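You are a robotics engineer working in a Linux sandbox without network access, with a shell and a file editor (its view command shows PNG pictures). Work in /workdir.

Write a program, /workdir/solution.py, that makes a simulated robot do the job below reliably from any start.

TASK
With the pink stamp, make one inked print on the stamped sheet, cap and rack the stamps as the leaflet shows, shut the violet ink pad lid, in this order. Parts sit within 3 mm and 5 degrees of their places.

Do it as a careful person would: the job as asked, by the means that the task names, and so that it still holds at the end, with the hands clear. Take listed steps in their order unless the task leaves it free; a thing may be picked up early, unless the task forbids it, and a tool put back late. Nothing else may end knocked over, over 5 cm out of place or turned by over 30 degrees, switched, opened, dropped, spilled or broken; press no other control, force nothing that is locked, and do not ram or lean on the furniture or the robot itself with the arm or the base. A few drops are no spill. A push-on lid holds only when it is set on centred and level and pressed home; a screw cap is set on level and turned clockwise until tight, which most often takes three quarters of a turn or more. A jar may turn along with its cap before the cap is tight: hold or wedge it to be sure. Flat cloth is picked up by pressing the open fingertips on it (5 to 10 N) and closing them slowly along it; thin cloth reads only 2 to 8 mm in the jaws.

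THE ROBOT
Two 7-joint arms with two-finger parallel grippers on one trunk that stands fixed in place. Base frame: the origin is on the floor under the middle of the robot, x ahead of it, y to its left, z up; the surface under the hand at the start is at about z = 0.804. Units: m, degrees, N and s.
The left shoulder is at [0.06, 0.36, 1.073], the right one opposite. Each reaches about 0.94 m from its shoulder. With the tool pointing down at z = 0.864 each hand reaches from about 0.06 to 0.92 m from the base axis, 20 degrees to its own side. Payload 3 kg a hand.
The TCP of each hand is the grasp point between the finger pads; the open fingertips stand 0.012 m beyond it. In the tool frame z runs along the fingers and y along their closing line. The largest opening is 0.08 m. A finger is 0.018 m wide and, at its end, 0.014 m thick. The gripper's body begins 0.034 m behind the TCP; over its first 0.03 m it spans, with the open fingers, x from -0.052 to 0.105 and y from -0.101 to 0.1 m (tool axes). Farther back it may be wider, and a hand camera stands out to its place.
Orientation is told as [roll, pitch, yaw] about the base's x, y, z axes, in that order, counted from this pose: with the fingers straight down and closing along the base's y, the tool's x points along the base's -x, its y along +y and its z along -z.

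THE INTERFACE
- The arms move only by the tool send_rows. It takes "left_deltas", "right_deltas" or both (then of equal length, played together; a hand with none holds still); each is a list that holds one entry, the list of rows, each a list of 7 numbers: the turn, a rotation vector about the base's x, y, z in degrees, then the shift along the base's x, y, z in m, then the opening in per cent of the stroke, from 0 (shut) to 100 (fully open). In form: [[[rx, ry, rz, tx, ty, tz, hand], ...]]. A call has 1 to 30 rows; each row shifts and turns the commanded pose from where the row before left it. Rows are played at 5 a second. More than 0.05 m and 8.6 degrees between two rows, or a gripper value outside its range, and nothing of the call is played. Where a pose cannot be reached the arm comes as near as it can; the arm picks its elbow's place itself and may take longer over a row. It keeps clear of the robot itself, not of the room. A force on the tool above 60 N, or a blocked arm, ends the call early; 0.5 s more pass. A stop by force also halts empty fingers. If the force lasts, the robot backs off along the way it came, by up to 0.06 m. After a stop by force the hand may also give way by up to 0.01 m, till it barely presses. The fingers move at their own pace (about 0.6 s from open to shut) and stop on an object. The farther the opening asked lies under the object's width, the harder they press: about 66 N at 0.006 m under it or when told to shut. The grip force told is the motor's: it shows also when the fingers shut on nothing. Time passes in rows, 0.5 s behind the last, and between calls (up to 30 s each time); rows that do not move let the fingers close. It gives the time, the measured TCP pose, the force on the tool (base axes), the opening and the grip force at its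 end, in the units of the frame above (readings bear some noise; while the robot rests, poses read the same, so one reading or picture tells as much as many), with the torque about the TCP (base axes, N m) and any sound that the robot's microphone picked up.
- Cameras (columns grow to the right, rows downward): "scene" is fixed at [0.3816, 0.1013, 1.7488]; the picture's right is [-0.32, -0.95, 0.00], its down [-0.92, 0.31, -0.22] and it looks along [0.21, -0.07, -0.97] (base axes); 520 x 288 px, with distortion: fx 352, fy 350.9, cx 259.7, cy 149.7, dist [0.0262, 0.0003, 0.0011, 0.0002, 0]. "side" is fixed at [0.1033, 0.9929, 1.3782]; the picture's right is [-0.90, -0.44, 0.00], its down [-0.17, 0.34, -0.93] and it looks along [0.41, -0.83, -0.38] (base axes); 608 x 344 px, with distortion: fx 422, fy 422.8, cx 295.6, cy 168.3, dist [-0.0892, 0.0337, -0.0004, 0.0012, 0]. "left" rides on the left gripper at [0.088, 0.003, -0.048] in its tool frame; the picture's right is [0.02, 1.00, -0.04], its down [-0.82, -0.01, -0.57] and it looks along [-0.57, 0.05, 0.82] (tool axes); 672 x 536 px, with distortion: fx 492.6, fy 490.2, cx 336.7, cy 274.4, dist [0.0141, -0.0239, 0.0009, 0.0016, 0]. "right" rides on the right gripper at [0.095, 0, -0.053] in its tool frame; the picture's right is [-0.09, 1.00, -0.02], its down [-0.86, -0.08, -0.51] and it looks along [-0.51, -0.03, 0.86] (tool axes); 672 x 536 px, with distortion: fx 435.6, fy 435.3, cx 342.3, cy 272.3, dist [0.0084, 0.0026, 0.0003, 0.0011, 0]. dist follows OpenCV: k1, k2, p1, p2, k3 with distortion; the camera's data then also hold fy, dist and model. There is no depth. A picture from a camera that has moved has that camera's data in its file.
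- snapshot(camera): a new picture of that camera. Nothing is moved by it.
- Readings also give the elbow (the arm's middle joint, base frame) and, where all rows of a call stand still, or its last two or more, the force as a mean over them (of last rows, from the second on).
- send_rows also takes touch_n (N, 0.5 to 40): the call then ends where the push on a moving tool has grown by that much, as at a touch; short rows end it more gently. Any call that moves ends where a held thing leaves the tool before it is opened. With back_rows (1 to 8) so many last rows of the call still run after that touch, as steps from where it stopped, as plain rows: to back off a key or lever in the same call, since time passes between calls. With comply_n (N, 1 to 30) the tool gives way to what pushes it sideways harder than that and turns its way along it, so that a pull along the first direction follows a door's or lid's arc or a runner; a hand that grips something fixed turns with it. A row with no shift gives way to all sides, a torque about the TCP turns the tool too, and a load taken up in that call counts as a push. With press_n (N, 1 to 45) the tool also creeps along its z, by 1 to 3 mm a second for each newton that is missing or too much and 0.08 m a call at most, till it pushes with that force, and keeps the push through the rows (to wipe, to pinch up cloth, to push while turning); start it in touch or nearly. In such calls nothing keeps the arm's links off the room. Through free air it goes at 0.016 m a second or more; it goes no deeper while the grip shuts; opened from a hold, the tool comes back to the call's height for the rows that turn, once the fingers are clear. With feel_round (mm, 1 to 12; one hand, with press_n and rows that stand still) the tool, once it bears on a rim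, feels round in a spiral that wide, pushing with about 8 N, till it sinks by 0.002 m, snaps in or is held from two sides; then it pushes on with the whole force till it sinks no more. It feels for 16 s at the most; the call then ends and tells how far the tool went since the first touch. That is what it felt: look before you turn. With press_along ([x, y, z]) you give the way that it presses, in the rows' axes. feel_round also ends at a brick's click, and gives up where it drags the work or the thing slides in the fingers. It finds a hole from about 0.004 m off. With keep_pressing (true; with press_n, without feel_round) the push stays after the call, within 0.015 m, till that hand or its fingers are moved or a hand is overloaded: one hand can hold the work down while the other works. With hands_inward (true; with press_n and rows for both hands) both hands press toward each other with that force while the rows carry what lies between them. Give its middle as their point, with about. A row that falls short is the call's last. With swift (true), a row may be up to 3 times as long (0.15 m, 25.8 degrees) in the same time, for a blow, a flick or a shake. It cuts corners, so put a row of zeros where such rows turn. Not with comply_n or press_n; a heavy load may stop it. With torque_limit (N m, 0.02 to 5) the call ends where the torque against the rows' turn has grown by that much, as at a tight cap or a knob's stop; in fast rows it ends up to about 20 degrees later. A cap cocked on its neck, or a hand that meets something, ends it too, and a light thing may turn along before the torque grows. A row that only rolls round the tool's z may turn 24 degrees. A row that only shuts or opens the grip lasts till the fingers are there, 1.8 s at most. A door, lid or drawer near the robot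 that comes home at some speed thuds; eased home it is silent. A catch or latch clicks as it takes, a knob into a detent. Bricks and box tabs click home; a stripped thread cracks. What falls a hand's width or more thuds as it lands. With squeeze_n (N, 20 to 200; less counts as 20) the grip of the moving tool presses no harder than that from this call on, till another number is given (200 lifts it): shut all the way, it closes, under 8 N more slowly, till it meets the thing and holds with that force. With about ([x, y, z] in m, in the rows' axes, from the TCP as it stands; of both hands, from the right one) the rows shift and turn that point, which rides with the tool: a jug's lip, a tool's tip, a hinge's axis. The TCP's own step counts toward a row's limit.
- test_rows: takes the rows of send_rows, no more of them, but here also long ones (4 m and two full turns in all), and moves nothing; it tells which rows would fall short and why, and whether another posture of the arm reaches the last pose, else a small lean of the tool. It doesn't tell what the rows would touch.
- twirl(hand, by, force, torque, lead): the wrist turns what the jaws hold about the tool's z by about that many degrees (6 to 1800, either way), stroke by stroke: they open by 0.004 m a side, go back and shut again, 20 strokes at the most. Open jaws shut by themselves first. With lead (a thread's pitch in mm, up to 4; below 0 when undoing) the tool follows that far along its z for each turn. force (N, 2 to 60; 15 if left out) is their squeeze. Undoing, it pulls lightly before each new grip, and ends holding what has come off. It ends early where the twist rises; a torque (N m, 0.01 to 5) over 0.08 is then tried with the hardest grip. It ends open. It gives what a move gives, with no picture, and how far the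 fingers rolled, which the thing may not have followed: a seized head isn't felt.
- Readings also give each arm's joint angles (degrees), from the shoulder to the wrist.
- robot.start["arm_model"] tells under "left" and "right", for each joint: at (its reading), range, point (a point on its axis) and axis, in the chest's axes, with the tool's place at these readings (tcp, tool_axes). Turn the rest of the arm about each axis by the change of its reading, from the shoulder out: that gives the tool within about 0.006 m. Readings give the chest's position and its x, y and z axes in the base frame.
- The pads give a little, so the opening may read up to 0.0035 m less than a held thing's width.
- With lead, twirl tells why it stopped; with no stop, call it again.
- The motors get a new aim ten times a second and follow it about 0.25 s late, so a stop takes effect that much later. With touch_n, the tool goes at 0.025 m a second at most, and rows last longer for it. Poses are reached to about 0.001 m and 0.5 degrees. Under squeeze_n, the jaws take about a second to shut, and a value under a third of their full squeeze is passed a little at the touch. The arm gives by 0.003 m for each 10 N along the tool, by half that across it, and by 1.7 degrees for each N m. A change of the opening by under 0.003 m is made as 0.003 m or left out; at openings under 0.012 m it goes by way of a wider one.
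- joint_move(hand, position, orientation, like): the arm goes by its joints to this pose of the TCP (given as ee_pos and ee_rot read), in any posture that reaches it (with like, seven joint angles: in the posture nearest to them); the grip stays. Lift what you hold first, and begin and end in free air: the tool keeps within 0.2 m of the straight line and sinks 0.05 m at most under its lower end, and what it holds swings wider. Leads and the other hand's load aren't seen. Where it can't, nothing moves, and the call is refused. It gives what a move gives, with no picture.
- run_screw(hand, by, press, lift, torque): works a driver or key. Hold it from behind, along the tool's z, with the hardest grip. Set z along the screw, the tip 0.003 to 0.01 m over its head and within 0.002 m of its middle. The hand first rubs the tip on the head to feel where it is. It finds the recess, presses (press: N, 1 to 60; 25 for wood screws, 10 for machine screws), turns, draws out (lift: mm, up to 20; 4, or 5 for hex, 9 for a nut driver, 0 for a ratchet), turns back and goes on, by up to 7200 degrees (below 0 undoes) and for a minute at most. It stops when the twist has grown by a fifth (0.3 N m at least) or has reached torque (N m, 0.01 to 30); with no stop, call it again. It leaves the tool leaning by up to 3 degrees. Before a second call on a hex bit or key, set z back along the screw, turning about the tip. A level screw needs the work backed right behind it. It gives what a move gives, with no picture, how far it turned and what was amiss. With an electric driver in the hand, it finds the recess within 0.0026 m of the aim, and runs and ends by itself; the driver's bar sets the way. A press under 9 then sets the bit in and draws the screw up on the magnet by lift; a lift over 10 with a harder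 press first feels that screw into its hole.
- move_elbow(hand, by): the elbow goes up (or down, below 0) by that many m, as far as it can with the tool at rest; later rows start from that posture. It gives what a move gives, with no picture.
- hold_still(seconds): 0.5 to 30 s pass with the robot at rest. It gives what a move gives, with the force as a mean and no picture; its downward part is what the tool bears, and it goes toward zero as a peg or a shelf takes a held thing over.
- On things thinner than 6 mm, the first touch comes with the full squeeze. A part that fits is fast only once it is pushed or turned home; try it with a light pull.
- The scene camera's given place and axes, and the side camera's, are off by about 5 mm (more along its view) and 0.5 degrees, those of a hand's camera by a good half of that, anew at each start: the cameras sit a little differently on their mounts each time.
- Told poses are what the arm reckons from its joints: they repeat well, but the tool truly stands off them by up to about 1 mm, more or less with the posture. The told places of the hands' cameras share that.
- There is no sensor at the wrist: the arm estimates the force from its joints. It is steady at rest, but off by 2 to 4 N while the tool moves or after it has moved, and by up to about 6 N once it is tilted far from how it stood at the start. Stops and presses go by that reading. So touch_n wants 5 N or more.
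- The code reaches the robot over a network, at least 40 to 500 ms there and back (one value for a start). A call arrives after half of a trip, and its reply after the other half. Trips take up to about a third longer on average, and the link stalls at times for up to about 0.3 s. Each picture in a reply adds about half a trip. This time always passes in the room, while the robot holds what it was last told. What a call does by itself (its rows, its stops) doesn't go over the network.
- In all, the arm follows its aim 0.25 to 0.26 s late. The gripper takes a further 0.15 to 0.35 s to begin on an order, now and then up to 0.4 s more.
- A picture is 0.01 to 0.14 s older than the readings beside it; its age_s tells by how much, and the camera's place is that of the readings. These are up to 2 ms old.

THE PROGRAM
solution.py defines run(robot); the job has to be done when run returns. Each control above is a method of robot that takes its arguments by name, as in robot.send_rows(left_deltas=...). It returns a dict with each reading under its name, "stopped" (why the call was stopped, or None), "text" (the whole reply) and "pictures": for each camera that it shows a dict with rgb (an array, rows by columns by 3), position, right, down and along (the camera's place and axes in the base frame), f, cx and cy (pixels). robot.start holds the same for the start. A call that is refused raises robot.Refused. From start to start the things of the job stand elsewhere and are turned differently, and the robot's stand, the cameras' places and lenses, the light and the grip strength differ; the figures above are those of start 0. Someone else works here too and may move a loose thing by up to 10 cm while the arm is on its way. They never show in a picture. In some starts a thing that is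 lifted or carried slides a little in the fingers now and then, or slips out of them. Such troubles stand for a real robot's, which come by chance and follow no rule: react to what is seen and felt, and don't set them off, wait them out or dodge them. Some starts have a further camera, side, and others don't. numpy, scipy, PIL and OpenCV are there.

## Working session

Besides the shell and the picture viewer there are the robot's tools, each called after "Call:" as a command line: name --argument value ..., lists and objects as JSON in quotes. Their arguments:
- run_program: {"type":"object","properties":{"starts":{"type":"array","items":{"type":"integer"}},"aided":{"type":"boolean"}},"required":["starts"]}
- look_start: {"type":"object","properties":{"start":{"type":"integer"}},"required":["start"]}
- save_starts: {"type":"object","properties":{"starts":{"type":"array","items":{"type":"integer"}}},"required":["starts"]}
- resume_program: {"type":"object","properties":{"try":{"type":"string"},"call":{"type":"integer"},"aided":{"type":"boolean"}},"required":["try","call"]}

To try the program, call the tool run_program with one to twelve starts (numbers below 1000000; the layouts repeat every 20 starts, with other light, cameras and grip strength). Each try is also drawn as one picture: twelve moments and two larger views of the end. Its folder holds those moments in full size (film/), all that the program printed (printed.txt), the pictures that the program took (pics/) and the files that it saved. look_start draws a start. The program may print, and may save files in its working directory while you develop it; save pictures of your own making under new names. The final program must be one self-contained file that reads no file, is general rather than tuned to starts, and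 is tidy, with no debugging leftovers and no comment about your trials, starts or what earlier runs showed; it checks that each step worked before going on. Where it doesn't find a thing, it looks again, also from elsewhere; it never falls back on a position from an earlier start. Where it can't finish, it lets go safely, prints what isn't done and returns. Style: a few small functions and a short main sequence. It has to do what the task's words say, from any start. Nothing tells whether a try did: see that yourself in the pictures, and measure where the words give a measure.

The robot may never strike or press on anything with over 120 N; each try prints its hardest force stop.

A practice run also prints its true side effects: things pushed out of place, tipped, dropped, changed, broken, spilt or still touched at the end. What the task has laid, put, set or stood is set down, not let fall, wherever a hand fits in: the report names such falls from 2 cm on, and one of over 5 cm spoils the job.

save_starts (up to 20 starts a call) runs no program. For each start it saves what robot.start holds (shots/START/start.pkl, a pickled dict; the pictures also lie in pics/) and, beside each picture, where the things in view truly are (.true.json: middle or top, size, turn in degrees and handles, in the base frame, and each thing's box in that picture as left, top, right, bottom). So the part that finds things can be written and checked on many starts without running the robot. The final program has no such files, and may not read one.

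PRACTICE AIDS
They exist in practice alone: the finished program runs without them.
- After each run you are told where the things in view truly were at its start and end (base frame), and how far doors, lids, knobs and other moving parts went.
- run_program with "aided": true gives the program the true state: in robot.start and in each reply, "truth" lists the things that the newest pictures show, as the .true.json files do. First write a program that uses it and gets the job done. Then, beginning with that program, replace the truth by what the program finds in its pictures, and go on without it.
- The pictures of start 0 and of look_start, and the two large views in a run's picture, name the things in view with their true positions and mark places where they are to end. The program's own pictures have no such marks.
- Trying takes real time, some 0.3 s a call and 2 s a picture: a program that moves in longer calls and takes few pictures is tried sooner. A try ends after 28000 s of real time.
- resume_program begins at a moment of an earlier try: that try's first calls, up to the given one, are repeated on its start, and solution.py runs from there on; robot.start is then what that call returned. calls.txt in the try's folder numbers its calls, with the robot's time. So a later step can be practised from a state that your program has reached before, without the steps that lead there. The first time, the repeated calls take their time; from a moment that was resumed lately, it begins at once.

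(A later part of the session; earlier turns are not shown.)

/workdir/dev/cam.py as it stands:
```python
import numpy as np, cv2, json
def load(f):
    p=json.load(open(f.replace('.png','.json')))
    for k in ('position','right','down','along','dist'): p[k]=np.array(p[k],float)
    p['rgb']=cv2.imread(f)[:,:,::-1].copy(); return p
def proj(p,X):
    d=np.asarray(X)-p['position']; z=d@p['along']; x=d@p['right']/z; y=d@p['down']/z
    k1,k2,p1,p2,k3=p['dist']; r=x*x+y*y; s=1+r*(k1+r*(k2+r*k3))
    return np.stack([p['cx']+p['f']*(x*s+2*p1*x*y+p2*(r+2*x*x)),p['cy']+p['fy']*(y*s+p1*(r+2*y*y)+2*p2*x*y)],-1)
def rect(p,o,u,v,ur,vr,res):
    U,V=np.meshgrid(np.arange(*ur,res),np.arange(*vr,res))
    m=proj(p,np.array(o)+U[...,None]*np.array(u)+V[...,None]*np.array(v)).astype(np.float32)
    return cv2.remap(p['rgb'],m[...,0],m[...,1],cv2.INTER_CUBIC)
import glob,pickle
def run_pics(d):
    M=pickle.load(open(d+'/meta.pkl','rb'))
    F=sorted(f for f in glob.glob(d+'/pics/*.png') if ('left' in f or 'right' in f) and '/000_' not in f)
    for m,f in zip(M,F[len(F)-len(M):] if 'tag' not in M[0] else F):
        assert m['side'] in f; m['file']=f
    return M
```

```bash
cd /workdir && cat src/a_view.py src/b_cal.py src/c_fit.py
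```

```text
import itertools

import cv2
import numpy as np
from scipy.optimize import least_squares
from scipy.spatial.transform import Rotation as Rot

MM = 0.001
X, Y, Z = np.eye(3)
RANDOM = np.random.default_rng(0)
NOMINAL_TOP = 0.80                          # rough table height, only to aim the first pictures
DESK = ((0.22, -0.70), (1.00, 0.65))        # the searched area: lowest and highest x, y


class Trouble(Exception):
    """A step did not go as planned."""


def unit(v):
    return v / (np.linalg.norm(v, axis=-1, keepdims=True) + 1e-12)


def euler(roll=0.0, pitch=0.0, yaw=0.0):
    return Rot.from_euler("xyz", [roll, pitch, yaw], degrees=True)


class View:
    """A picture together with the camera that took it."""

    def __init__(self, picture, mount=np.zeros(6), palette=None):
        self.palette = palette
        self.rgb = np.ascontiguousarray(picture["rgb"], np.uint8)
        self.lens = np.array([[picture["f"], 0, picture["cx"]],
                              [0, picture.get("fy", picture["f"]), picture["cy"]], [0, 0, 1]])
        self.dist = np.array(picture.get("dist", np.zeros(5)), float)
        self.told_pos = np.array(picture["position"], float)
        self.told_axes = np.array([picture[k] for k in ("right", "down", "along")], float).T
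        self.remount(mount)

    def remount(self, mount):
        """Correct the told camera pose by a shift and a turn in the camera's own axes."""
        self.pos = self.told_pos + self.told_axes @ mount[:3]
        self.axes = self.told_axes @ Rot.from_rotvec(mount[3:]).as_matrix()

    def project(self, points):
        local = (points - self.pos) @ self.axes
        depth = np.maximum(local[..., 2], 1e-3)
        x, y = local[..., 0] / depth, local[..., 1] / depth
        k1, k2, p1, p2, k3 = self.dist
        r2 = np.minimum(x * x + y * y, 1.5)
        radial = 1 + r2 * (k1 + r2 * (k2 + r2 * k3))
        u = x * radial + 2 * p1 * x * y + p2 * (r2 + 2 * x * x)
        v = y * radial + 2 * p2 * x * y + p1 * (r2 + 2 * y * y)
        return np.stack([u, v], -1) * np.diag(self.lens)[:2] + self.lens[:2, 2]

    def rays(self, pixels):
        flat = cv2.undistortPoints(np.array(pixels, float).reshape(-1, 1, 2), self.lens, self.dist)[:, 0]
        return unit(np.c_[flat, np.ones(len(flat))] @ self.axes.T)

    def sample(self, image, points):
        """The image's values where an (m, n, 3) array of points shows; zero outside the picture."""
        return cv2.remap(image, self.project(points).astype(np.float32), None, cv2.INTER_LINEAR)


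# ---------------------------------------------------------------- camera mounts, table, leaflet

def level_grid(low, high, step, z):
    """An (m, n, 3) array of points at height z; rows run along x and columns along y."""
    x, y = np.meshgrid(np.arange(low[0], high[0], step), np.arange(low[1], high[1], step), indexing="ij")
    return np.dstack([x, y, np.full(x.shape, z)])


def features(view):
    """SIFT features of the picture and of its plan view, as camera-frame rays and descriptors."""
    sift = cv2.SIFT_create(1500, contrastThreshold=0.008, enable_precise_upscale=True)
    grey = (255 * np.sqrt(view.rgb.mean(2) / 255)).astype(np.uint8)
    keys, described = sift.detectAndCompute(grey, None)
    step = 0.7 * MM
    plan = view.sample(grey, level_grid(*DESK, step, NOMINAL_TOP))
    inside = cv2.erode((plan > 0).astype(np.uint8), np.ones((15, 15)))
    plan_keys, plan_described = sift.detectAndCompute(plan, inside)
    spots = np.array([(*k.pt[::-1], 0) for k in plan_keys]) * step + [*DESK[0], NOMINAL_TOP]
    pixels = np.r_[[k.pt for k in keys], view.project(spots)]
    return view.rays(pixels) @ view.axes, np.r_[described, plan_described]


def crossing(a, rays_a, b, rays_b):
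    """Where pairs of rays meet, by how much they miss, and the sine of their angle."""
    rays_a, rays_b, base = rays_a @ a.axes.T, rays_b @ b.axes.T, b.pos - a.pos
    normal = np.cross(rays_a, rays_b)
    sine = np.linalg.norm(normal, axis=1) + 1e-9
    reach = (np.cross(base, rays_b) * normal).sum(1) / sine ** 2
    return a.pos + rays_a * reach[:, None], normal @ base / sine, sine


def matched_rays(views):
    pairs = []
    for (a, (rays_a, keys_a)), (b, (rays_b, keys_b)) in itertools.combinations(
            [(view, features(view)) for view in views], 2):
        good = [m for m, rival in cv2.BFMatcher().knnMatch(keys_a, keys_b, k=2)
                if m.distance < 0.78 * rival.distance]
        rays_a, rays_b = rays_a[[m.queryIdx for m in good]], rays_b[[m.trainIdx for m in good]]
        points, miss, sine = crossing(a, rays_a, b, rays_b)
        sane = (abs(miss) < 15 * MM) & (sine > 0.15) & (abs(points[:, 2] - NOMINAL_TOP - 0.05) < 0.09)
        pairs.append((a, rays_a[sane], b, rays_b[sane]))
    return pairs


def calibrate(views, top):
    """From one hand's pictures of a table of this height: the error of its camera's mount, and 3-D points."""
    pairs = matched_rays(views)

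    def triangulate(mount):
        for view in views:
            view.remount(mount)
        return [np.concatenate(column) for column in zip(*(crossing(*pair) for pair in pairs))]

    def residuals(mount, on_table):
        points, miss, sine = triangulate(mount)
        errors = np.r_[miss, on_table * sine * (points[:, 2] - top)] / (0.7 * MM)
        return np.r_[0.4 * np.sign(errors) * np.sqrt(np.log1p(errors ** 2)), mount[:3] / 0.003, mount[3:] / 0.005]

    mount, on_table = np.zeros(6), False
    for band in (12, 4, 2):
        mount = least_squares(residuals, mount, x_scale=MM, args=(on_table,)).x
        points, miss, _ = triangulate(mount)
        on_table = abs(points[:, 2] - top) < band * MM
    if DEBUG: print("   calibrated", (mount * 1e3).round(1), on_table.sum(), len(points))
    if on_table.sum() < 15:
        raise Trouble("pictures and touch disagree about the table's height")
    return mount, points[abs(miss) < MM]


def leaflet_plane(points, top):
    """The sloping face that rises behind the work, as (normal toward the robot, offset)."""
    raised = points[points[:, 2] > top + 0.032]
    best, plane = 15, (-X, -DESK[1][0])
    for trio in RANDOM.choice(raised, (600, 3)) if len(raised) > best else []:
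        normal = unit(np.cross(trio[1] - trio[0], trio[2] - trio[0]))
        near = raised[abs((raised - trio[0]) @ normal) < 2 * MM]
        if abs(normal[0]) > 0.5 and len(near) > best:
            normal = np.linalg.svd(near - near.mean(0), full_matrices=False)[2][2]
            normal *= -np.sign(normal[0])
            best, plane = len(near), (normal, near.mean(0) @ normal)
    return plane


# ---------------------------------------------------------------- wire models fitted to edges

def log_colour(rgb, blur):
    """Per pixel: log brightness, log red over green and log blue over green."""
    red, green, blue = cv2.split(np.log(cv2.GaussianBlur(rgb.astype(np.float32), (0, 0), blur) + 8))
    return np.dstack([(red + green + blue) / 3, red - green, blue - green])


def edge_maps(view):
    """The picture's edges as doubled-angle vectors, one map for each of BLURS."""
    if not hasattr(view, "edges"):
        colour = log_colour(view.rgb, 0.8)
        dx, dy = cv2.Scharr(colour, -1, 1, 0) / 32, cv2.Scharr(colour, -1, 0, 1) / 32
        doubled = np.dstack([(dx * dx - dy * dy).sum(2), (2 * dx * dy).sum(2)])
        strength = np.sqrt(np.linalg.norm(doubled, axis=2)) + 1e-6
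        doubled /= (strength * (0.012 + 1.6 * cv2.GaussianBlur(strength, (0, 0), 2.5)))[..., None]
        view.edges = [cv2.GaussianBlur(doubled, (0, 0), blur) for blur in BLURS]
    return view.edges


def edge_support(view, points, tangents, level=0):
    """How well an edge of the picture runs along each tangent, for (poses, points, 3) arrays."""
    pixels = view.project(points)
    du, dv = np.moveaxis(view.project(points + 0.3 * MM * tangents) - pixels, -1, 0)
    edges = cv2.remap(edge_maps(view)[level], pixels.astype(np.float32), None, cv2.INTER_LINEAR)
    return (edges[..., 0] * (dv * dv - du * du) - 2 * edges[..., 1] * du * dv) / (du * du + dv * dv + 1e-9)


def fit(views, wire, pose, shifts, turns=(), rounds=12):
    """Move a pose (position, rotation) till its wire model lies on the pictures' edges.

    shifts and turns are vectors that give the directions and ranges of the search.
    Returns the pose and the mean edge support of what is in view."""
    moves = np.array([[*v, 0, 0, 0] for v in shifts] + [[0, 0, 0, *v] for v in turns])
    mean, spread = np.zeros(len(moves)), np.eye(len(moves))
    place, rot = pose
    for count in [900] + [220] * rounds + [1]:
        trials = np.clip(mean + RANDOM.standard_normal((count, len(moves))) @ np.linalg.cholesky(spread).T, -4, 4)
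        trials[0] = mean
        steps = trials @ moves
        places, rots = place + steps[:, :3], Rot.from_rotvec(steps[:, 3:], degrees=True) * rot
        back, support = rots.inv().as_matrix(), []
        for view in views:
            points, tangents = wire(view, (places[0], rots[0]))
            points = points @ back + places[:, None]
            scatter = view.project(points[:30]).std(0).mean()
            support.append(edge_support(view, points, tangents @ back, np.searchsorted(BLURS[1:], scatter / 3)))
        support = np.concatenate(support, 1)
        score = support.mean(1)
        best = trials[np.argsort(0.002 * (trials ** 2).sum(1) - score)[:20]]
        spread = 0.25 * spread + 0.75 * (best - best.mean(0)).T @ (best - best.mean(0)) / len(best)
        mean = best[:8].mean(0)
    return (places[0], rots[0]), score[0] / max(0.55, np.mean(support != 0))


def circle(radius, centre, count=40):
    angle = np.linspace(0, 2 * np.pi, count, endpoint=False)[:, None]
    spoke = np.cos(angle) * X + np.sin(angle) * Y
    return centre + radius * spoke, np.cross(Z, spoke)


def line(start, end, gap=1.5):
    count = max(2, int(np.linalg.norm(end - start) / gap))
    points = start + (np.arange(count)[:, None] + 0.5) / count * (end - start)
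    return points, np.tile(unit(end - start), (count, 1))


def rectangle(width, depth, centre, gap=4):
    corners = centre + np.array([[1, 1, 0], [-1, 1, 0], [-1, -1, 0], [1, -1, 0]]) * [width / 2, depth / 2, 0]
    return [line(corners[i - 1], corners[i], gap) for i in range(4)]


def joined(curves):
    """Curves drawn in millimetres as one wire model in metres."""
    points, tangents = map(np.concatenate, zip(*curves))
    return points * MM, tangents


class Flat:
    """Wire model whose edges all show from above."""

    def __init__(self, *curves):
        self.wire = joined(curves)

    def __call__(self, view, pose):
        return self.wire


class Turned:
    """Wire model of a round part, from its sections (height, outer and inner radius in mm) bottom to top.

    Its origin is the middle of its height."""

    def __init__(self, name, *sections):
        self.name = name
        heights, self.outer, self.inner = np.array(sections, float).T
        self.levels = np.r_[0, np.cumsum(heights)] - heights.sum() / 2
        self.half, self.radius = self.levels[-1] * MM, self.outer.max() * MM
        self.rings = []
        outer = np.r_[0, self.outer, 0]
        for level, below, above in zip(self.levels, outer, outer[1:]):
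            self.rings += [circle(r, level * Z, int(3.5 * r)) for r in {below, above} if r and below != above]
        self.rings += [circle(self.inner[i], self.levels[i] * Z, 30) for i in (0, -1) if self.inner[i]]

    def solid(self, points):
        height, radius = points[..., 2] / MM, np.hypot(points[..., 0], points[..., 1]) / MM
        section = np.searchsorted(self.levels[1:-1], height)
        return (abs(height) < self.levels[-1]) & (radius < self.outer[section] - 0.1) & (radius >= self.inner[section])

    def depth(self, rot):
        """How far the part reaches below its middle when it is turned like this."""
        upward = np.clip(rot.apply(Z)[2], -1, 1)
        lowest_ends = np.minimum(upward * self.levels[:-1], upward * self.levels[1:])
        return MM * np.max(self.outer * np.sqrt(1 - upward ** 2) - lowest_ends)

    def __call__(self, view, pose):
        place, rot = pose
        eye = rot.inv().apply(view.pos - place)
        side = unit(np.cross(Z, eye))
        limbs = [line(sign * r * side + low * Z, sign * r * side + high * Z)
                 for low, high, r in zip(self.levels, self.levels[1:], self.outer) for sign in (1, -1)]
        points, tangents = joined(self.rings + limbs)
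        sight = points + unit(eye - points) * np.geomspace(0.5 * MM, 40 * MM, 28)[:, None, None]
        seen = ~self.solid(sight).any(0)
        return points[seen], tangents[seen]


BLURS = (0.5, 1.2, 2.5, 5.0)
KNOB = [(15.6, 6.6, 0), (2.8, 8.9, 3.85)]
STAMP = Turned("stamp", (2.7, 9.0, 0), (5.4, 10.8, 0), (5.3, 12.15, 0), *KNOB)
CAP = Turned("cap", (8.0, 13.08, 10.93), (1.6, 13.08, 0))
CAPPED = Turned("capped stamp", (9.8, 13.08, 0), (6.1, 12.15, 0), *KNOB)
HOLES = np.array([[-48, 12, 0], [0, 12, 0], [48, 12, 0]])
LABELS = HOLES - 32 * Y
STAND = Flat(*rectangle(156, 72, 0 * Z, 8), *(circle(13.6, hole) for hole in HOLES),
             *(side for label in LABELS for side in rectangle(41, 24.3, label)))
PAD = Flat(*rectangle(82.3, 51.6, -30 * Y), *rectangle(86.5, 56.5, -30 * Y - Z))
LID = Flat(*rectangle(88.9, 57.6, 29.4 * Y - 0.4 * Z))
STAND_HEIGHT, HINGE_HEIGHT = 24 * MM, 8.5 * MM
```

```bash
cd /workdir && cat src/d_find.py src/e_hand.py src/z_debug.py
```

```text
# ---------------------------------------------------------------- finding the things

SURE = 0.53                                 # edge support from which a part counts as seen
COLOURS = ("pink", "teal", "cream")
HUES = {"pink": (-22, 30), "cream": (-72, 19), "teal": (180, 30), "violet": (80, 45)}   # middle, half width


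def palette_of(views):
    """The log colour of white paper in these pictures, and that of the table's wood relative to it."""
    colours = np.concatenate([log_colour(view.rgb, 1.2)[::4, ::4].reshape(-1, 3) for view in views])
    blue = colours @ [1, -1 / 3, 2 / 3]
    white = np.median(colours[blue > np.percentile(blue, 92)], 0)
    return {"white": white, "wood": np.median(colours[colours[:, 2] < np.median(colours[:, 2])], 0) - white}


def tint_at(view, points):
    """Log colour relative to white at an (m, n, 3) array of points, and which of them are in view."""
    if not hasattr(view, "tint"):
        view.tint = np.dstack([log_colour(view.rgb, 1.0) - view.palette["white"], np.ones(view.rgb.shape[:2])])
    tint = view.sample(view.tint.astype(np.float32), points)
    return tint[..., :3], tint[..., 3] > 0.99


def has_hue(tint, colour):
    middle, width = HUES[colour]
    chroma = (tint[..., 1] + 1j * tint[..., 2]) * np.exp(-1j * np.radians(middle))
    return (abs(np.angle(chroma, deg=True)) < width) & (abs(chroma) > 0.09) & (tint[..., 2] > -0.7)


def smooth(image, pixels):
    return cv2.GaussianBlur(image.astype(np.float32), (0, 0), pixels)


def peaks(score, grid, count, floor):
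    tops = (score == cv2.dilate(score, np.ones((11, 11)))) & (score > floor)
    return grid[tops][np.argsort(-score[tops])[:count]]


def placed(pose, offsets):
    """Points given in millimetres in a pose's own axes."""
    return pose[0] + MM * np.asarray(offsets) @ pose[1].as_matrix().T


def best_fit(views, wire, poses, shifts, turns=()):
    """The best of the fits from several first guesses."""
    if len(poses) > 1:
        poses = [max((fit(views, wire, pose, shifts, turns, 5) for pose in poses), key=lambda f: f[1])[0]]
        shifts, turns = 0.4 * np.array(shifts), 0.4 * np.array(turns)
    return fit(views, wire, poses[0], shifts, turns)


def colour_at(view, points):
    """The name of the stamp colour that most of these points have, or None."""
    tint = tint_at(view, points[None])[0]
    return next((colour for colour in COLOURS if has_hue(tint, colour).mean() > 0.5), None)


def in_front(leaflet, points):
    """How far the points are from the leaflet's face, on the robot's side."""
    return points @ leaflet[0] - leaflet[1]


def covers(pose, low, high, points):
    """Which points lie over a rectangle given by two corners in millimetres in a pose's own axes."""
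    local = ((points - pose[0]) @ pose[1].as_matrix())[..., :2] / MM
    return ((local > low) & (local < high)).all(-1)


def ground(desk, points):
    """The points, moved up or down onto what lies there: the stand, the pad or the table."""
    height = np.maximum(STAND_HEIGHT * covers(desk.stand, (-78, -36), (78, 36), points),
                        HINGE_HEIGHT * covers(desk.pad, (-43, -58), (43, 58), points))
    return points * [1, 1, 0] + np.multiply.outer(desk.top + height, Z)


def part_seeds(view, desk, colour, near, within):
    """Places in the picture where a small patch of this colour stands out from its surroundings."""
    grid = ground(desk, level_grid(*DESK, 2 * MM, desk.top)) + 0.012 * Z
    tint, seen = tint_at(view, grid)
    soft = smooth(tint * [0.4, 1, 1], 1.2)
    around = [np.linalg.norm(soft - np.roll(soft, step[:2], (0, 1)), axis=2)
              for step in circle(13, 0 * Z, 12)[0].round().astype(int)]
    contrast = np.minimum(np.sort(around, 0)[2], 0.6) * has_hue(smooth(tint, 1), colour) * (tint[..., 0] > -1.6)
    score = smooth(cv2.morphologyEx(contrast, cv2.MORPH_OPEN, np.ones((4, 4))), 4)
    free = seen & (in_front(desk.leaflet, grid) > 0.02) & (np.linalg.norm((grid - near)[..., :2], axis=2) < within)
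    return peaks(score * free, grid, 6, 0.03)


def fit_resting(view, desk, shape, seed, fallen):
    """Fit a part that rests near the seed, on its end or fallen over."""
    rots = [euler(0, 90 if shape is CAP else 96, yaw) for yaw in range(0, 360, 30)] if fallen else [euler()]
    guesses = [(ground(desk, seed) + shape.depth(rot) * Z, rot) for rot in rots]
    return best_fit([view], shape, guesses, np.diag([4, 4, 0.7]) * MM, np.diag([2, 2, 12])[:3 * fallen])


def is_fallen(pose):
    return abs(pose[1].apply(Z)[2]) < 0.7


def gapes(view, cap):
    """Whether the mouth of a cap that lies flat shows from above."""
    mouth, along = joined([circle(CAP.inner[0], CAP.levels[-1] * Z)])
    if DEBUG: print("   gape", edge_support(view, cap[0] + mouth[None], along).mean().round(2))
    return edge_support(view, cap[0] + mouth[None], along).mean() > 0.45


def find_part(view, desk, shape, colour, near=np.zeros(3), within=2.0, fallen_too=True):
    """The pose of a loose part of this shape and colour, or None."""
    seeds = part_seeds(view, desk, colour, near, within)
    if shape is CAP:                            # a stamp's foot looks much like a cap
        seeds = [seed for seed in seeds if fit_resting(view, desk, STAMP, seed, False)[1] < SURE]
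    for fallen in (False, True)[:1 + fallen_too]:
        fits = [fit_resting(view, desk, shape, seed, fallen) for seed in seeds]
        if DEBUG: print("   seed", colour, shape.name, fallen, sorted(round(float(f[1]), 2) for f in fits)[::-1])
        for pose, support in sorted(fits, key=lambda found: -found[1]):
            if support > SURE - 0.08 * fallen and colour_at(view, placed(pose, circle(5, 0 * Z)[0])) == colour:
                if DEBUG and fallen: show("found", view, shape, pose, support)
                return (pose[0], euler(180)) if shape is CAP and not fallen and gapes(view, pose) else pose
    return None


def hue_map(views, colour, grid, lightest=1.0):
    """For each grid point, the share of the pictures in which it has this colour."""
    tints = [tint_at(view, grid) for view in views]
    votes = sum(has_hue(tint, colour) & (tint[..., 0] < lightest) & seen for tint, seen in tints)
    return votes / (0.5 + sum(seen for _, seen in tints))


def nearest_views(views, point, count=3):
    """The pictures that have this point closest to their middle."""
    return sorted(views, key=lambda view: np.linalg.norm(view.project(point) - view.lens[:2, 2] * [1, 0.8]))[:count]


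def find_stand(views, desk):
    """The pose of the stand's top and the colours of its labels, or None."""
    grid = level_grid(*DESK, 2 * MM, desk.top + STAND_HEIGHT)
    teal = smooth(hue_map(views, "teal", grid), 8) * (in_front(desk.leaflet, grid) > 0)
    for seed in peaks(teal, grid, 3, 0.05):
        close, guesses = nearest_views(views, seed), []
        for yaw, label in itertools.product(range(0, 360, 15), LABELS):
            pose = placed((seed, euler(yaw=yaw)), -label), euler(yaw=yaw)
            if set(label_colours(close[0], pose)) == set(COLOURS):
                guesses.append(pose)
        if guesses:
            pose, support = best_fit(close, STAND, guesses, [4 * MM * X, 4 * MM * Y, MM * Z], [6 * Z])
            if DEBUG: print("   stand", len(guesses), round(support, 2))
            if support > 0.5 and set(label_colours(close[0], pose)) == set(COLOURS):
                return pose, label_colours(close[0], pose)
    return None


def label_colours(view, stand):
    patch = np.array([[x, y, 0] for x in (-15, -12, 12, 15) for y in (-6, 0, 6)])
    return [colour_at(view, placed(stand, label + patch)) for label in LABELS]


def fit_lid(views, pad):
    """How far the lid stands open, in degrees, and the edge support for that."""
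    angles = np.arange(30, 181)
    turns = (pad[1] * Rot.from_rotvec(np.outer(180 - angles, X), degrees=True)).inv().as_matrix()
    points, tangents = LID.wire
    support = np.mean([edge_support(view, pad[0] + points @ turns, tangents @ turns, 1) for view in views], (0, 2))
    return angles[support.argmax()], support.max()


def find_pad(views, desk):
    """The pose of the open violet pad (origin on the hinge, y away from the felt) and its lid's angle, or None."""
    grid = level_grid(*DESK, MM, desk.top + HINGE_HEIGHT / 2)
    rim = hue_map(views, "violet", grid, -0.8) > 0.4
    count, patches = cv2.connectedComponents(cv2.dilate(rim.astype(np.uint8), np.ones((5, 5))))
    for patch in np.argsort(-np.bincount(patches[rim], minlength=count))[:min(3, count - 1)]:
        centre, (long, short), yaw = cv2.minAreaRect(grid[rim & (patches == patch)][:, :2].astype(np.float32))
        rot = euler(yaw=yaw + 90 * (long < short))
        centre = np.r_[centre, desk.top + HINGE_HEIGHT]
        close = nearest_views(views, centre, 4)
        pad, support = fit(close, PAD, (placed((centre, rot), 30 * Y), rot), np.diag([3, 3, 0.5]) * MM, [4 * Z])
        if DEBUG: print("   pad", round(support, 2), long, short)
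        if support > 0.35:
            sides = pad, (placed(pad, -60 * Y), euler(yaw=180) * pad[1])
            pad = max(sides, key=lambda side: fit_lid(close, side)[1])
            if DEBUG: print("   lid", [fit_lid(close, side) for side in sides])
            return pad, fit_lid(close, pad)[0]
    return None


def paper_and_ink(views, grid):
    """Which points of a level grid are clean paper, and which are inked paper."""
    clean, inked, count = 0, 0, 0.5
    for view in views:
        tint, seen = tint_at(view, grid)
        relief = tint[..., 0] - cv2.morphologyEx(tint[..., 0], cv2.MORPH_CLOSE, np.ones((9, 9)))
        neutral = (abs(tint[..., 1]) < 0.12) & (abs(tint[..., 2] + 0.03) < 0.17) & (tint[..., 0] > -1.0)
        clean = clean + (seen & neutral & (relief > -0.12))
        inked = inked + (seen & (tint[..., 2] > 0.12) & (relief < -0.15))
        count = count + seen
    return clean / count > 0.28, inked / count > 0.28


def clearance(free):
    return cv2.distanceTransform(np.pad(free, 1).astype(np.uint8), cv2.DIST_L2, 5)[1:-1, 1:-1]


def find_blank(views, desk):
    """The roomiest blank place on the sheet that already bears prints, or None."""
    grid = level_grid(*DESK, MM, desk.top)
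    clean, inked = paper_and_ink(views, grid)
    free = (in_front(desk.leaflet, grid) > 5 * MM) & ~covers(desk.pad, (-55, -70), (55, 70), grid)
    paper = cv2.morphologyEx((clean & free).astype(np.uint8), cv2.MORPH_CLOSE, np.ones((15, 15)))
    count, sheets = cv2.connectedComponents(paper)
    prints = np.bincount(sheets[inked & free & (paper > 0)], minlength=count)
    room = clearance(clean & ~inked & free & (sheets == prints.argmax()))
    if DEBUG: print("   blank", np.sort(prints)[-3:], room.max())
    return grid.reshape(-1, 3)[room.argmax()] if prints.max() > 150 and room.max() > 20 else None


def bare_wood(view, grid):
    """Which points of a level grid show the table itself."""
    tint, seen = tint_at(view, grid)
    tint, wood = smooth(tint, 1), view.palette["wood"]
    return seen & (abs(tint[..., 1] - wood[1]) < 0.15) & (tint[..., 2] < 0.55 * wood[2])


def find_bare(view, desk, near):
    """A clear place on the table close to this one."""
    grid = level_grid(near[:2] - 0.16, near[:2] + 0.16, 2 * MM, desk.top)
    wood = cv2.morphologyEx(bare_wood(view, grid).astype(np.uint8), cv2.MORPH_CLOSE, np.ones((5, 5)))
    score = np.minimum(2 * MM * clearance(wood), 0.08) - 0.3 * np.linalg.norm((grid - near)[..., :2], axis=2)
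    return grid.reshape(-1, 3)[score.argmax()]


def hits_leaflet(desk, place, yaw):
    """Whether the gripper's body would touch the leaflet with the fingers at this place."""
    corners = placed((place, euler(yaw=yaw)), [[35, 101, 45], [35, -101, 45], [-105, 0, 60]])
    return in_front(desk.leaflet, corners).min() < 5 * MM


def free_yaw(view, desk, place, preferred):
    """The hand's heading, near the preferred one, at which the fingers come down beside a part on nothing else."""
    grid = level_grid(place[:2] - 0.07, place[:2] + 0.07, 2 * MM, desk.top + 0.012)
    taken = ~bare_wood(view, grid) & tint_at(view, grid)[1]

    def cost(yaw):
        along, across, _ = np.moveaxis(abs((grid - place) @ euler(yaw=yaw).as_matrix()), -1, 0)
        crowded = taken[(along < 0.013) & (across > 0.017) & (across < 0.038)].mean()
        return crowded + hits_leaflet(desk, place, yaw) + abs(yaw - preferred) / 700

    return min(preferred + np.arange(-60, 61, 15), key=cost)


# ---------------------------------------------------------------- the hands

TIP = 12.3 * MM                             # fingertips beyond the TCP
GENTLE, FIRM = 30, 200                      # limits of the squeeze for carrying and for pressing home
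UPRIGHT_REACH, LEANING_REACH = 0.775, 0.82  # from the shoulder, with the tool upright and leaning out


def need(found, what):
    if found is None:
        raise Trouble(f"cannot find {what}")
    return found


def level_distance(a, b):
    return np.linalg.norm(a[:2] - b[:2])


def lower_end(shape, pose):
    return pose[0] - pose[1].apply(shape.half * Z)


class Hand:
    """One arm with its gripper and camera. Poses are (position, rotation from pointing straight down)."""

    def __init__(self, desk, side):
        self.desk, self.side = desk, side
        self.sign = 1 if side == "left" else -1
        self.shoulder = np.array(desk.robot.start["arm_model"][side]["point"][0])
        self.aim, self.opening_asked = self.pose, 0.08
        self.load = self.hold = None            # (shape, colour), and its pose in the hand's axes
        self.mount, self.palette = np.zeros(6), None
        view = View(desk.robot.start["pictures"][side])
        self.eye, self.gaze = self.aim[1].inv().apply([view.pos - self.aim[0], view.axes[:, 2]])

    @property
    def other(self):
        return next(hand for hand in self.desk.hands if hand is not self)

    @property
    def pose(self):
        return np.array(self.desk.reading[self.side + "_ee_pos"]), euler(*self.desk.reading[self.side + "_ee_rot"])

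    @property
    def opening(self):
        return self.desk.reading[self.side + "_opening"]

    @property
    def force(self):
        return np.array(self.desk.reading[self.side + "_ft_force"])

    @property
    def load_pose(self):
        place, rot = self.pose
        return place + rot.apply(self.hold[0]), rot * self.hold[1]

    @property
    def load_end(self):
        return lower_end(self.load[0], self.load_pose)

    @property
    def holds_straight(self):
        return self.hold[1].apply(Z)[2] > 0.9

    def distance(self, place):
        return level_distance(place, self.shoulder)

    def heading(self, place):
        """A yaw halfway between straight ahead and straight away from the shoulder."""
        return np.degrees(np.arctan2(*(place - self.shoulder)[1::-1])) / 2

    def send(self, steps, **options):
        rows = [[*map(float, step), self.opening_asked / 0.0008] for step in steps]
        reply = self.desk.reading = self.desk.robot.send_rows(**{self.side + "_deltas": [rows]}, **options)
        self.desk.heard += "".join(line for line in reply["text"].splitlines() if "heard" in line)
        for step in steps:
            self.aim = self.aim[0] + step[3:], Rot.from_rotvec(step[:3], degrees=True) * self.aim[1]
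        if reply["stopped"] or "press_n" in options:
            self.aim = self.pose
        if DEBUG: note(self, reply)
        for hand in self.desk.hands:
            if hand.load and (hand.opening < 6 * MM or hand is self and "left the tool" in str(reply["stopped"])):
                hand.load = None
                raise Trouble(f"the {hand.side} hand lost what it held")
        if reply["stopped"] and "touch_n" not in options:
            raise Trouble(f"the {self.side} arm was stopped: {reply['stopped']}")
        return reply

    def wait(self, rows=2, **options):
        return self.send(np.zeros((rows, 6)), **options)

    def grip(self, opening, **options):
        self.opening_asked = opening
        return self.wait(1, **options)

    def move(self, *poses, step=0.045, rest=0, **options):
        """Go through the poses along straight lines."""
        steps, (place, rot) = [], self.aim
        for next_place, next_rot in poses:
            whole = np.r_[(next_rot * rot.inv()).as_rotvec(degrees=True), next_place - place]
            count = int(max(np.linalg.norm(whole[:3]) / 8, np.linalg.norm(whole[3:]) / step)) + 1
            steps += [whole / count] * count
            place, rot = next_place, next_rot
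        steps += [np.zeros(6)] * rest
        for first in range(0, len(steps), 30):
            reply = self.send(steps[first:first + 30], **options)
            if reply["stopped"]:
                break
        return reply

    def shift(self, by, **options):
        return self.move((self.aim[0] + by, self.aim[1]), **options)

    def reach(self, *poses, within=MM):
        """Go through the poses and correct till the readings show the last one."""
        place, rot = poses[-1]
        for _ in range(4):
            self.move(*poses, rest=2)
            if np.linalg.norm(place - self.pose[0]) > 3 * MM:
                self.wait(3)
            miss = np.linalg.norm(place - self.pose[0])
            if DEBUG and miss > 3 * MM: print("   short", self.side, place.round(3), (self.pose[0] - place).round(4))
            if miss < within and (rot * self.pose[1].inv()).magnitude() < np.radians(1):
                return
            self.aim, poses = self.pose, poses[-1:]
        if miss > within + 2 * MM:
            raise Trouble(f"the {self.side} hand cannot reach {place.round(3)}")

    def creep(self, mouth, way):
        """Bring the load's end up to a mouth in short steps, each of which corrects the sideways error."""
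        for gap in (7, 4, 1.5) + (4, 1.5) * 3:
            self.shift(mouth - gap * MM * way - self.load_end, step=4 * MM, rest=1)
            if DEBUG: print("     creep", ((self.load_end - mouth) * 1e3).round(2))
            if gap < 2 and np.linalg.norm(np.cross(mouth - self.load_end, way)) < 0.3 * MM:
                break

    def over(self, pose):
        """The pose, raised if need be till fingers and load clear everything on the table."""
        hanging = max(TIP, np.linalg.norm(self.load_end - self.pose[0])) if self.load else TIP
        return np.r_[pose[0][:2], max(pose[0][2], self.desk.top + self.desk.headroom + hanging)], pose[1]

    def park(self):
        pose = self.desk.inboard(0.35 * self.sign) + 0.10 * Z, euler()
        if level_distance(self.aim[0], pose[0]) > 0.03:
            self.reach(self.over(self.aim), pose, within=0.02)

    def travel(self, pose, within=MM):
        """Get the other arm out of the way, then go up, across and down to the pose."""
        self.other.park()
        self.reach(self.over(self.aim), self.over(pose), pose, within=within)

    def look(self):
        picture = self.desk.robot.snapshot(camera=self.side)["pictures"][self.side]
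        if DEBUG: return record(self, View(picture, self.mount, self.palette))
        return View(picture, self.mount, self.palette)

    def look_at(self, place, distance, pitch=0, yaw=0):
        rot = euler(0, pitch, yaw)
        self.travel((np.r_[place[:2], self.desk.top] - rot.apply(self.eye + distance * self.gaze), rot), 0.02)
        if not self.load and self.opening < 0.07:
            self.grip(0.08)
        return self.look()

    def fit_load(self, view):
        """Where the load is, as either hand's picture shows it."""
        axes = self.pose[1].as_matrix().T
        for scope in (1, 2.5):
            pose, support = fit([view], self.load[0], self.load_pose, 2 * MM * scope * axes,
                                [axes[0], 2.5 * scope ** 2 * axes[1]])
            if DEBUG: print("       free", np.degrees((pose[1] * self.load_pose[1].inv()).magnitude()).round(1), support.round(2))
            if (pose[1] * self.load_pose[1].inv()).magnitude() < np.radians(4.5):     # too little to tell
                pose = fit([view], self.load[0], (pose[0], self.load_pose[1]), MM * axes)[0]
            if DEBUG: show("load", view, self.load[0], pose, support, self)
            if support > 0.38:
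                return pose
        raise Trouble(f"cannot make out what the {self.side} hand holds")

    def gauge(self):
        """Take a picture and measure in it how the load sits in the fingers."""
        view = self.look()
        (place, rot), (centre, turn) = self.pose, self.fit_load(view)
        self.hold = rot.inv().apply(centre - place), rot.inv() * turn
        return view

    def carrying(self, end, rot):
        """The hand's pose that puts the load's lower end there, and its axis along the rotation's z."""
        if not self.holds_straight:
            raise Trouble(f"the load has turned in the {self.side} hand")
        rot = rot * Rot.align_vectors([Z], [self.hold[1].apply(Z)])[0]
        return end - rot.apply(lower_end(self.load[0], self.hold)), rot

    def release(self):
        """Open the fingers and draw them back off the load."""
        self.load = None
        self.grip(self.opening + 0.02)
        self.shift(self.aim[1].apply(0.035 * Z), step=0.008)


class Desk:
    """The robot and what it has learnt about the table in this run."""

    def __init__(self, robot):
        self.robot, self.reading = robot, robot.start
        self.top, self.headroom = NOMINAL_TOP, 62 * MM      # the latter clears the racked stamps
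        self.leaflet = self.stand = self.labels = self.pad = self.blank = None
        self.tries, self.heard = 0, ""          # of the step in hand
        self.sheet_touched = False
        self.parts = {}                         # (shape, colour): pose when last seen
        self.hands = [Hand(self, "right"), Hand(self, "left")]

    def inboard(self, y):
        """The place on the table at this y that is well away from both the leaflet and the front edge."""
        place = np.array([0.43, y, self.top])
        if self.leaflet:
            place[0] = np.clip(place[0] - in_front(self.leaflet, place) / self.leaflet[0][0] - 0.28, 0.40, 0.60)
        return place

    def nearest_hand(self, *places):
        return min(self.hands, key=lambda hand: max(map(hand.distance, places)))

    def holder(self, part):
        return next((hand for hand in self.hands if hand.load == part), None)


DEBUG = True
import builtins, pickle
LOG = []
SHOTS = []
META = []
def print(*a):
    t = " ".join(map(str, a))
    if __name__ == "sol": return builtins.print(t)
    open("log.txt", "a").write(t + "\n")
    if ":" in t[:16] and not t.startswith(" ") or t.startswith("PRINT"): builtins.print(t[:110])
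def note(hand, r):
    e = [l[:90] for l in r["text"].split("\n") if l and not l.startswith(("left", "right", "chest", "time_s", "stops so far"))]
    if e: print("      t", r["time_s"], hand.side, r[hand.side + "_ee_pos"], r[hand.side + "_opening"], r[hand.side + "_ft_force"], e)
def record(hand, view):
    d = hand.desk
    META.append(dict(side=hand.side, mount=hand.mount.copy(), palette=hand.palette, top=d.top, leaflet=d.leaflet, stand=d.stand, pad=d.pad, labels=d.labels,
                     read={k: v for k, v in d.reading.items() if k not in ("pictures", "text", "arm_model")}))
    pickle.dump(META, open("meta.pkl", "wb"))
    view.index = len(META) - 1
    print("      look", view.index, hand.side, "t", d.reading["time_s"])
    return view
def show(tag, v, w, p, support, hand=None):
    rel = ""
    if hand:
        q = hand.pose[1].inv()
        rel = "%s %s o%.1f" % ((q.apply(p[0] - hand.pose[0]) * 1e3).round(1), np.degrees(q.apply(p[1].apply(Z))[:2]).round(1), hand.opening * 1e3)
    print("     ", tag, v.index, p[0].round(4), "s %.2f" % support, rel)
    A = v.project(p[0] + p[1].apply(w(v, p)[0])); size = 160
    c = (A.max(0) + A.min(0)) / 2; k = size / 1.4 / (A.max(0) - A.min(0)).max()
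    im = cv2.warpAffine(v.rgb[:, :, ::-1].copy(), np.array([[-k, 0, size / 2 + k * c[0]], [0, -k, size / 2 + k * c[1]]]), (size, size))
    im = (255 * (im / 255.) ** .7).astype(np.uint8)
    for q in (c - A) * k + size / 2: cv2.circle(im, (int(q[0] + .5), int(q[1] + .5)), 0, (0, 0, 255), -1)
    cv2.putText(im, "%s %d %.2f" % (tag[:6], v.index, support), (2, 11), 0, .4, (0, 255, 255))
    SHOTS.append(im)
    ims = SHOTS + [im * 0] * (-len(SHOTS) % 12)
    cv2.imwrite("fits.jpg", np.vstack([np.hstack(ims[i:i + 12]) for i in range(0, len(ims), 12)]))
```

```bash
cd /workdir && sed -n 375,520p runs/023_start117/log.txt | cut -c1-200; cat dev/rr.py dev/chaos.py dev/resume.py dev/build.py
```

```text
      racked [ 0.   0.3 -0.1] 0.4 78 [ 0.7317 -0.0451  0.8417] s 0.67 
      look 79 right t 743.3
      look 80 right t 747.0
   felt [[-1.77, -0.06, 0.12], [-1.67, 0.0, 0.18]]
   pad 0.6 0.08813469111919403 0.06407852470874786
   lid [(np.int64(103), np.float64(0.3949554570607863)), (np.int64(167), np.float64(0.694286626988487))]
      lid 79 [ 0.5984 -0.1651  0.8169] s 0.88 
      lid 80 [ 0.5984 -0.1651  0.8169] s 0.88 
lid 168.1 [ 0.5984 -0.1651  0.8169]
      look 81 right t 767.8
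      look 82 right t 771.5
   felt [[-1.78, -0.08, 0.09], [-1.68, -0.01, 0.15]]
   pad 0.59 0.08842679858207703 0.06364959478378296
   lid [(np.int64(54), np.float64(0.39666822660680606)), (np.int64(134), np.float64(0.5766027267689563))]
      lid 81 [ 0.5995 -0.165   0.8174] s 0.85 
      lid 82 [ 0.5995 -0.165   0.8174] s 0.85 
lid 140.1 [ 0.5995 -0.165   0.8174]
      look 83 right t 790.5
      look 84 right t 794.2
   felt [[-2.16, -0.05, 0.02], [-2.02, 0.0, 0.18]]
   pad 0.57 0.08836235851049423 0.06336992233991623
   lid [(np.int64(103), np.float64(0.42491611427745657)), (np.int64(101), np.float64(0.697131828081846))]
      lid 83 [ 0.6011 -0.1659  0.8164] s 0.86 
      lid 84 [ 0.6011 -0.1659  0.8164] s 0.86 
lid 100.8 [ 0.6011 -0.1659  0.8164]
      look 85 right t 813.8
      look 86 right t 817.6
   felt [[-1.74, -0.05, 0.11], [-1.55, 0.0, 0.17]]
   pad 0.6 0.08887425810098648 0.0628485232591629
   lid [(np.int64(102), np.float64(0.36878369642286213)), (np.int64(88), np.float64(0.5826598739170108))]
      lid 85 [ 0.6007 -0.1656  0.8172] s 0.83 
      lid 86 [ 0.6007 -0.1656  0.8172] s 0.83 
lid 87.5 [ 0.6007 -0.1656  0.8172]
      look 87 right t 831.3
      look 88 right t 834.9
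   felt [[-1.95, -0.08, 0.07], [-1.73, -0.01, 0.14]]
   pad 0.46 0.08901069313287735 0.05044737085700035
   lid [(np.int64(59), np.float64(0.37236735737961424)), (np.int64(49), np.float64(0.34119638673239644))]
      lid 87 [ 0.5431 -0.1502  0.8168] s 0.51 
      lid 88 [ 0.5431 -0.1502  0.8168] s 0.51 
lid 59.3 [ 0.5431 -0.1502  0.8168]
   arc end 0.0234 [ 0.8 -0.7 -0.3]
   lid touch 0.01
      look 89 right t 858.7
      look 90 right t 862.4
   felt [[-1.83, -0.05, -1.47], [-1.52, 0.35, 0.36]]
   pad 0.18 0.007394093554466963 0.05423004925251007
   pad 0.16 0.010999999940395355 0.009000003337860107
   pad 0.06 0.01777171529829502 0.008387590758502483
      lid 89 [ 0.5549 -0.1505  0.8166] s 0.35 
      lid 90 [ 0.5549 -0.1505  0.8166] s 0.35 
      look 91 right t 868.7
   pad 0.41 0.08963539451360703 0.04411599785089493
   lid [(np.int64(67), np.float64(0.48151564095124905)), (np.int64(53), np.float64(0.3212367751278127))]
shut_lid: the pad was not where it had been
      look 92 right t 878.2
      look 93 right t 881.9
   felt [[-2.1, -0.09, -0.03], [-1.78, 0.01, 0.09]]
   pad 0.23 0.005259365309029818 0.05219836160540581
   pad 0.08 0.01767769083380699 0.017677675932645798
   pad 0.04 0.017335275188088417 0.01780383102595806
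      lid 92 [ 0.5642 -0.1481  0.8166] s 0.61 
      lid 93 [ 0.5642 -0.1481  0.8166] s 0.61 
lid 57.4 [ 0.5642 -0.1481  0.8166]
   arc end 0.0229 [ 0.2 -0.2  0.5]
      t 894.1 right [0.602, -0.1572, 0.8302] 0.0 [1.5, 0.3, 0.6] ['stopped in row 11 (right hand): the force on the tool changed by as much as was asked; the']
   lid touch 0.0101
      look 94 right t 901.5
      look 95 right t 905.2
   felt [[-1.82, -0.07, -1.43], [-1.5, 0.33, 0.31]]
   pad 0.2 0.005839228630065918 0.054777439683675766
   pad 0.07 0.017888527363538742 0.017441358417272568
   pad 0.04 0.018000006675720215 0.0169999897480011
      lid 94 [ 0.5893 -0.158   0.8162] s 0.59 
      lid 95 [ 0.5893 -0.158   0.8162] s 0.59 
lid 64.2 [ 0.5893 -0.158   0.8162]
   arc end 0.0225 [ 0.8 -0.5  0.4]
      t 918.1 right [0.6273, -0.1679, 0.8388] 0.0 [-1.1, -0.1, 2.0] ['stopped in row 7 (right hand): the force on the tool changed by as much as was asked; the ']
   lid touch 0.0187
   short right [ 0.579 -0.195  0.956] [ 0.0005 -0.0014 -0.0026]
      look 96 right t 937.1
      look 97 right t 940.8
   felt [[-1.75, -0.06, 0.04], [-1.64, -0.01, 0.11]]
   pad 0.13 0.04701981320977211 0.10434652119874954
   pad 0.13 0.012000001966953278 0.009000003337860107
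   pad 0.12 0.014849222265183926 0.007778162136673927
      lid 96 [ 0.5936 -0.1621  0.8156] s 0.62 
      lid 97 [ 0.5936 -0.1621  0.8156] s 0.62 
lid 6.0 [ 0.5936 -0.1621  0.8156]
   short right [ 0.628 -0.172  0.849] [ 0.0005 -0.0017 -0.0025]
   arc end 0.0226 [-0.1  0.3 -0.2]
   lid touch 0.0073
      look 98 right t 963.3
      look 99 right t 967.0
   felt [[-1.73, 0.33, -1.39], [-1.44, 0.36, -0.77]]
   pad 0.12 0.011000007390975952 0.012999951839447021
   pad 0.12 0.011999998241662979 0.009000003337860107
   pad 0.12 0.0024240335915237665 0.05414346978068352
      lid 98 [ 0.5936 -0.1663  0.8154] s 0.20 
      lid 99 [ 0.5936 -0.1663  0.8154] s 0.20 
      look 100 right t 973.3
   pad 0.18 0.08844231814146042 0.008376942947506905
   pad 0.15 0.01028592512011528 0.010733131319284439
   pad 0.24 0.0010000020265579224 0.001000046730041504
      look 101 left t 982.1
   pad 0.17 0.09052228182554245 0.009940405376255512
   pad 0.16 0.012000000104308128 0.009999990463256836
   pad 0.39 0.004800001159310341 0.012000015005469322
   lid [(np.int64(40), np.float64(0.014262390689937732)), (np.int64(94), np.float64(0.2411128689094123))]
shut_lid: the pad was not where it had been
      look 102 right t 994.7
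      look 103 right t 998.6
   felt [[-1.43, 0.07, -0.37], [-0.41, 0.23, -0.14]]
   pad 0.46 0.08854394406080246 0.03829660266637802
   lid [(np.int64(31), np.float64(0.026553331186775733)), (np.int64(88), np.float64(0.21189859487775708))]
      lid 102 [ 0.7138 -0.1885  0.8143] s 0.48 
      lid 103 [ 0.7138 -0.1885  0.8143] s 0.48 
      lid 102 [ 0.8352 -0.2644  0.8158] s 0.15 
      lid 103 [ 0.8352 -0.2644  0.8158] s 0.15 
      look 104 right t 1003.4
   pad 0.17 0.08664916455745697 0.006483650766313076
   pad 0.1 0.011000007390975952 0.012000024318695068
   pad 0.25 0.011000007390975952 0.012000024318695068
      look 105 left t 1009.6
   pad 0.15 0.012000000104308128 0.009999990463256836
      look 106 right t 1015.9
   pad 0.27 0.001999989151954651 0.003000020980834961
      look 107 left t 1022.7
      look 108 right t 1029.2
   pad 0.42 0.05373041331768036 0.05987579748034477
   lid [(np.int64(114), np.float64(0.32198711393501456)), (np.int64(58), np.float64(0.0))]
shut_lid: the pad was not where it had been
      look 109 right t 1038.4
      look 110 right t 1042.0
   felt [[-0.77, -0.0, -0.14], [-0.66, 0.01, -0.11]]
   felt [[-0.59, -0.0, -0.12], [-0.51, 0.02, -0.07]]
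      lid 109 [ 0.6664 -0.2383  0.8164] s 0.29 
      lid 110 [ 0.6664 -0.2383  0.8164] s 0.29 
lid 10 [ 0.6727 -0.238   0.8161]
   arc end 0.0228 [ 0.3 -0.9  0.2]
      t 1054.6 right [0.674, -0.1987, 0.8329] 0.0 [1.8, -0.9, 0.0] ['heard: click', 'stopped in row 11 (right hand): the force on the tool changed by as much as was asked; the']
   lid touch 0.0128
      look 111 right t 1061.8
      look 112 right t 1065.4
   felt [[-0.75, -0.01, -0.14], [-0.68, 0.01, -0.1]]
   felt [[-0.67, -0.0, -0.12], [-0.58, 0.02, -0.08]]
import sys,glob,time;sys.path[:0]=['/workdir/dev']
from ds import *
def RV(m): return View(load(m['file']),m['mount'],m['palette'])
def RD(m):
    k=D()
    for a in ('top','leaflet','stand','pad','labels'): setattr(k,a,m[a])
    return k
def crop(v,p,rad,size=380,gamma=.7,text=''):
    c=v.project(np.array(p,float));k=size/2/rad
    im=cv2.warpAffine(v.rgb[:,:,::-1].copy(),np.array([[-k,0,size/2+k*c[0]],[0,-k,size/2+k*c[1]]]),(size,size),flags=cv2.INTER_CUBIC)
    im=(255*(im/255.)**gamma).astype(np.uint8);cv2.putText(im,text,(3,13),0,.42,(0,255,255));return im
if __name__=='__main__':
    ims=[]
    for a in sys.argv[2:]:
        if not a.isdigit(): M=run_pics(glob.glob('/workdir/runs/'+a)[0]);continue
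        im=cv2.imread(M[int(a)]['file'])[::-1,::-1];im=(255*(im/255.)**.7).astype(np.uint8)
        im=cv2.resize(im,None,fx=float(sys.argv[1]),fy=float(sys.argv[1]),interpolation=cv2.INTER_AREA);cv2.putText(im,a,(3,13),0,.5,(0,255,255));ims.append(im)
    h=max(i.shape[0] for i in ims);w=max(i.shape[1] for i in ims)
    sheet([np.pad(i,((0,h-i.shape[0]),(0,w-i.shape[1]),(0,0))) for i in ims],min(len(ims),max(1,1500//w)))


_send = Hand.send
_chaos = np.random.default_rng()
_state = {"n": 0}
def _chaotic(self, steps, **options):
    if self.load and not options and not self.desk.tries and np.linalg.norm(np.array(steps)[:, 3:], axis=1).sum() > 0.04 and _chaos.random() < CHAOS:
        k = int(_chaos.integers(1, len(steps) + 1))
        _send(self, steps[:k])
        print("DROP:", self.side, self.load[1], self.load[0].name, (self.pose[0] - self.desk.top * Z).round(3))
        for o in (self.opening / 0.0008 + 12, 0):
            self.desk.robot.send_rows(**{self.side + "_deltas": [[[0, 0, 0, 0, 0, 0, o]] * 2]})
        return _send(self, np.zeros((1, 6)))
    return _send(self, steps, **options)
Hand.send = _chaotic
"""usage: resume.py RUN LOOK codefile -> solution.py that restores the desk as at that look; prints the call number"""
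import sys,os,glob,pickle;sys.path[:0]=['/workdir/dev']
from cam import run_pics
M=run_pics(glob.glob('/workdir/runs/'+sys.argv[1])[0]);i=int(sys.argv[2]);m=M[i]
st={k:m[k] for k in ('top','leaflet','stand','pad','labels')}
hs={x['side']:(x['mount'],x['palette']) for x in M}
os.system('python /workdir/dev/build.py')
code=''.join('    '+l for l in open(sys.argv[3]))
open('/workdir/solution.py','w').write(open('/workdir/dev/sol.py').read()+f'''

def run(robot):
    robot.start = dict(robot.start, **robot.hold_still(seconds=0.5))
    robot.start["pictures"] = {{s: robot.snapshot(camera=s)["pictures"][s] for s in ("left", "right")}}
    robot.start.setdefault("arm_model", {{s: {{"point": [[0.06, y, 1.073]]}} for s, y in (("left", .36), ("right", -.36))}})
    desk = Desk(robot)
    st, hs = pickle.loads({pickle.dumps((st,hs))!r})
    desk.__dict__.update(st)
    for h in desk.hands:
        h.mount, h.palette = hs[h.side]
        h.opening_asked = min(0.08, h.opening)
    right, left = desk.hands
{code}
''')
print('call',[l for l in open(os.path.dirname(m['file'])+'/../calls.txt') if 'snapshot' in l][i])
import glob,sys
open(sys.argv[1] if len(sys.argv)>1 else '/workdir/dev/sol.py','w').write(''.join(open(f).read() for f in sorted(glob.glob('/workdir/src/*.py'))))
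```

```bash
cd /workdir && python dev/rr.py 0.55 023_start117 85 86 87 88 89 90 92 93 94 95 96 97 98 99 102 103
```

```text
(no output)
```

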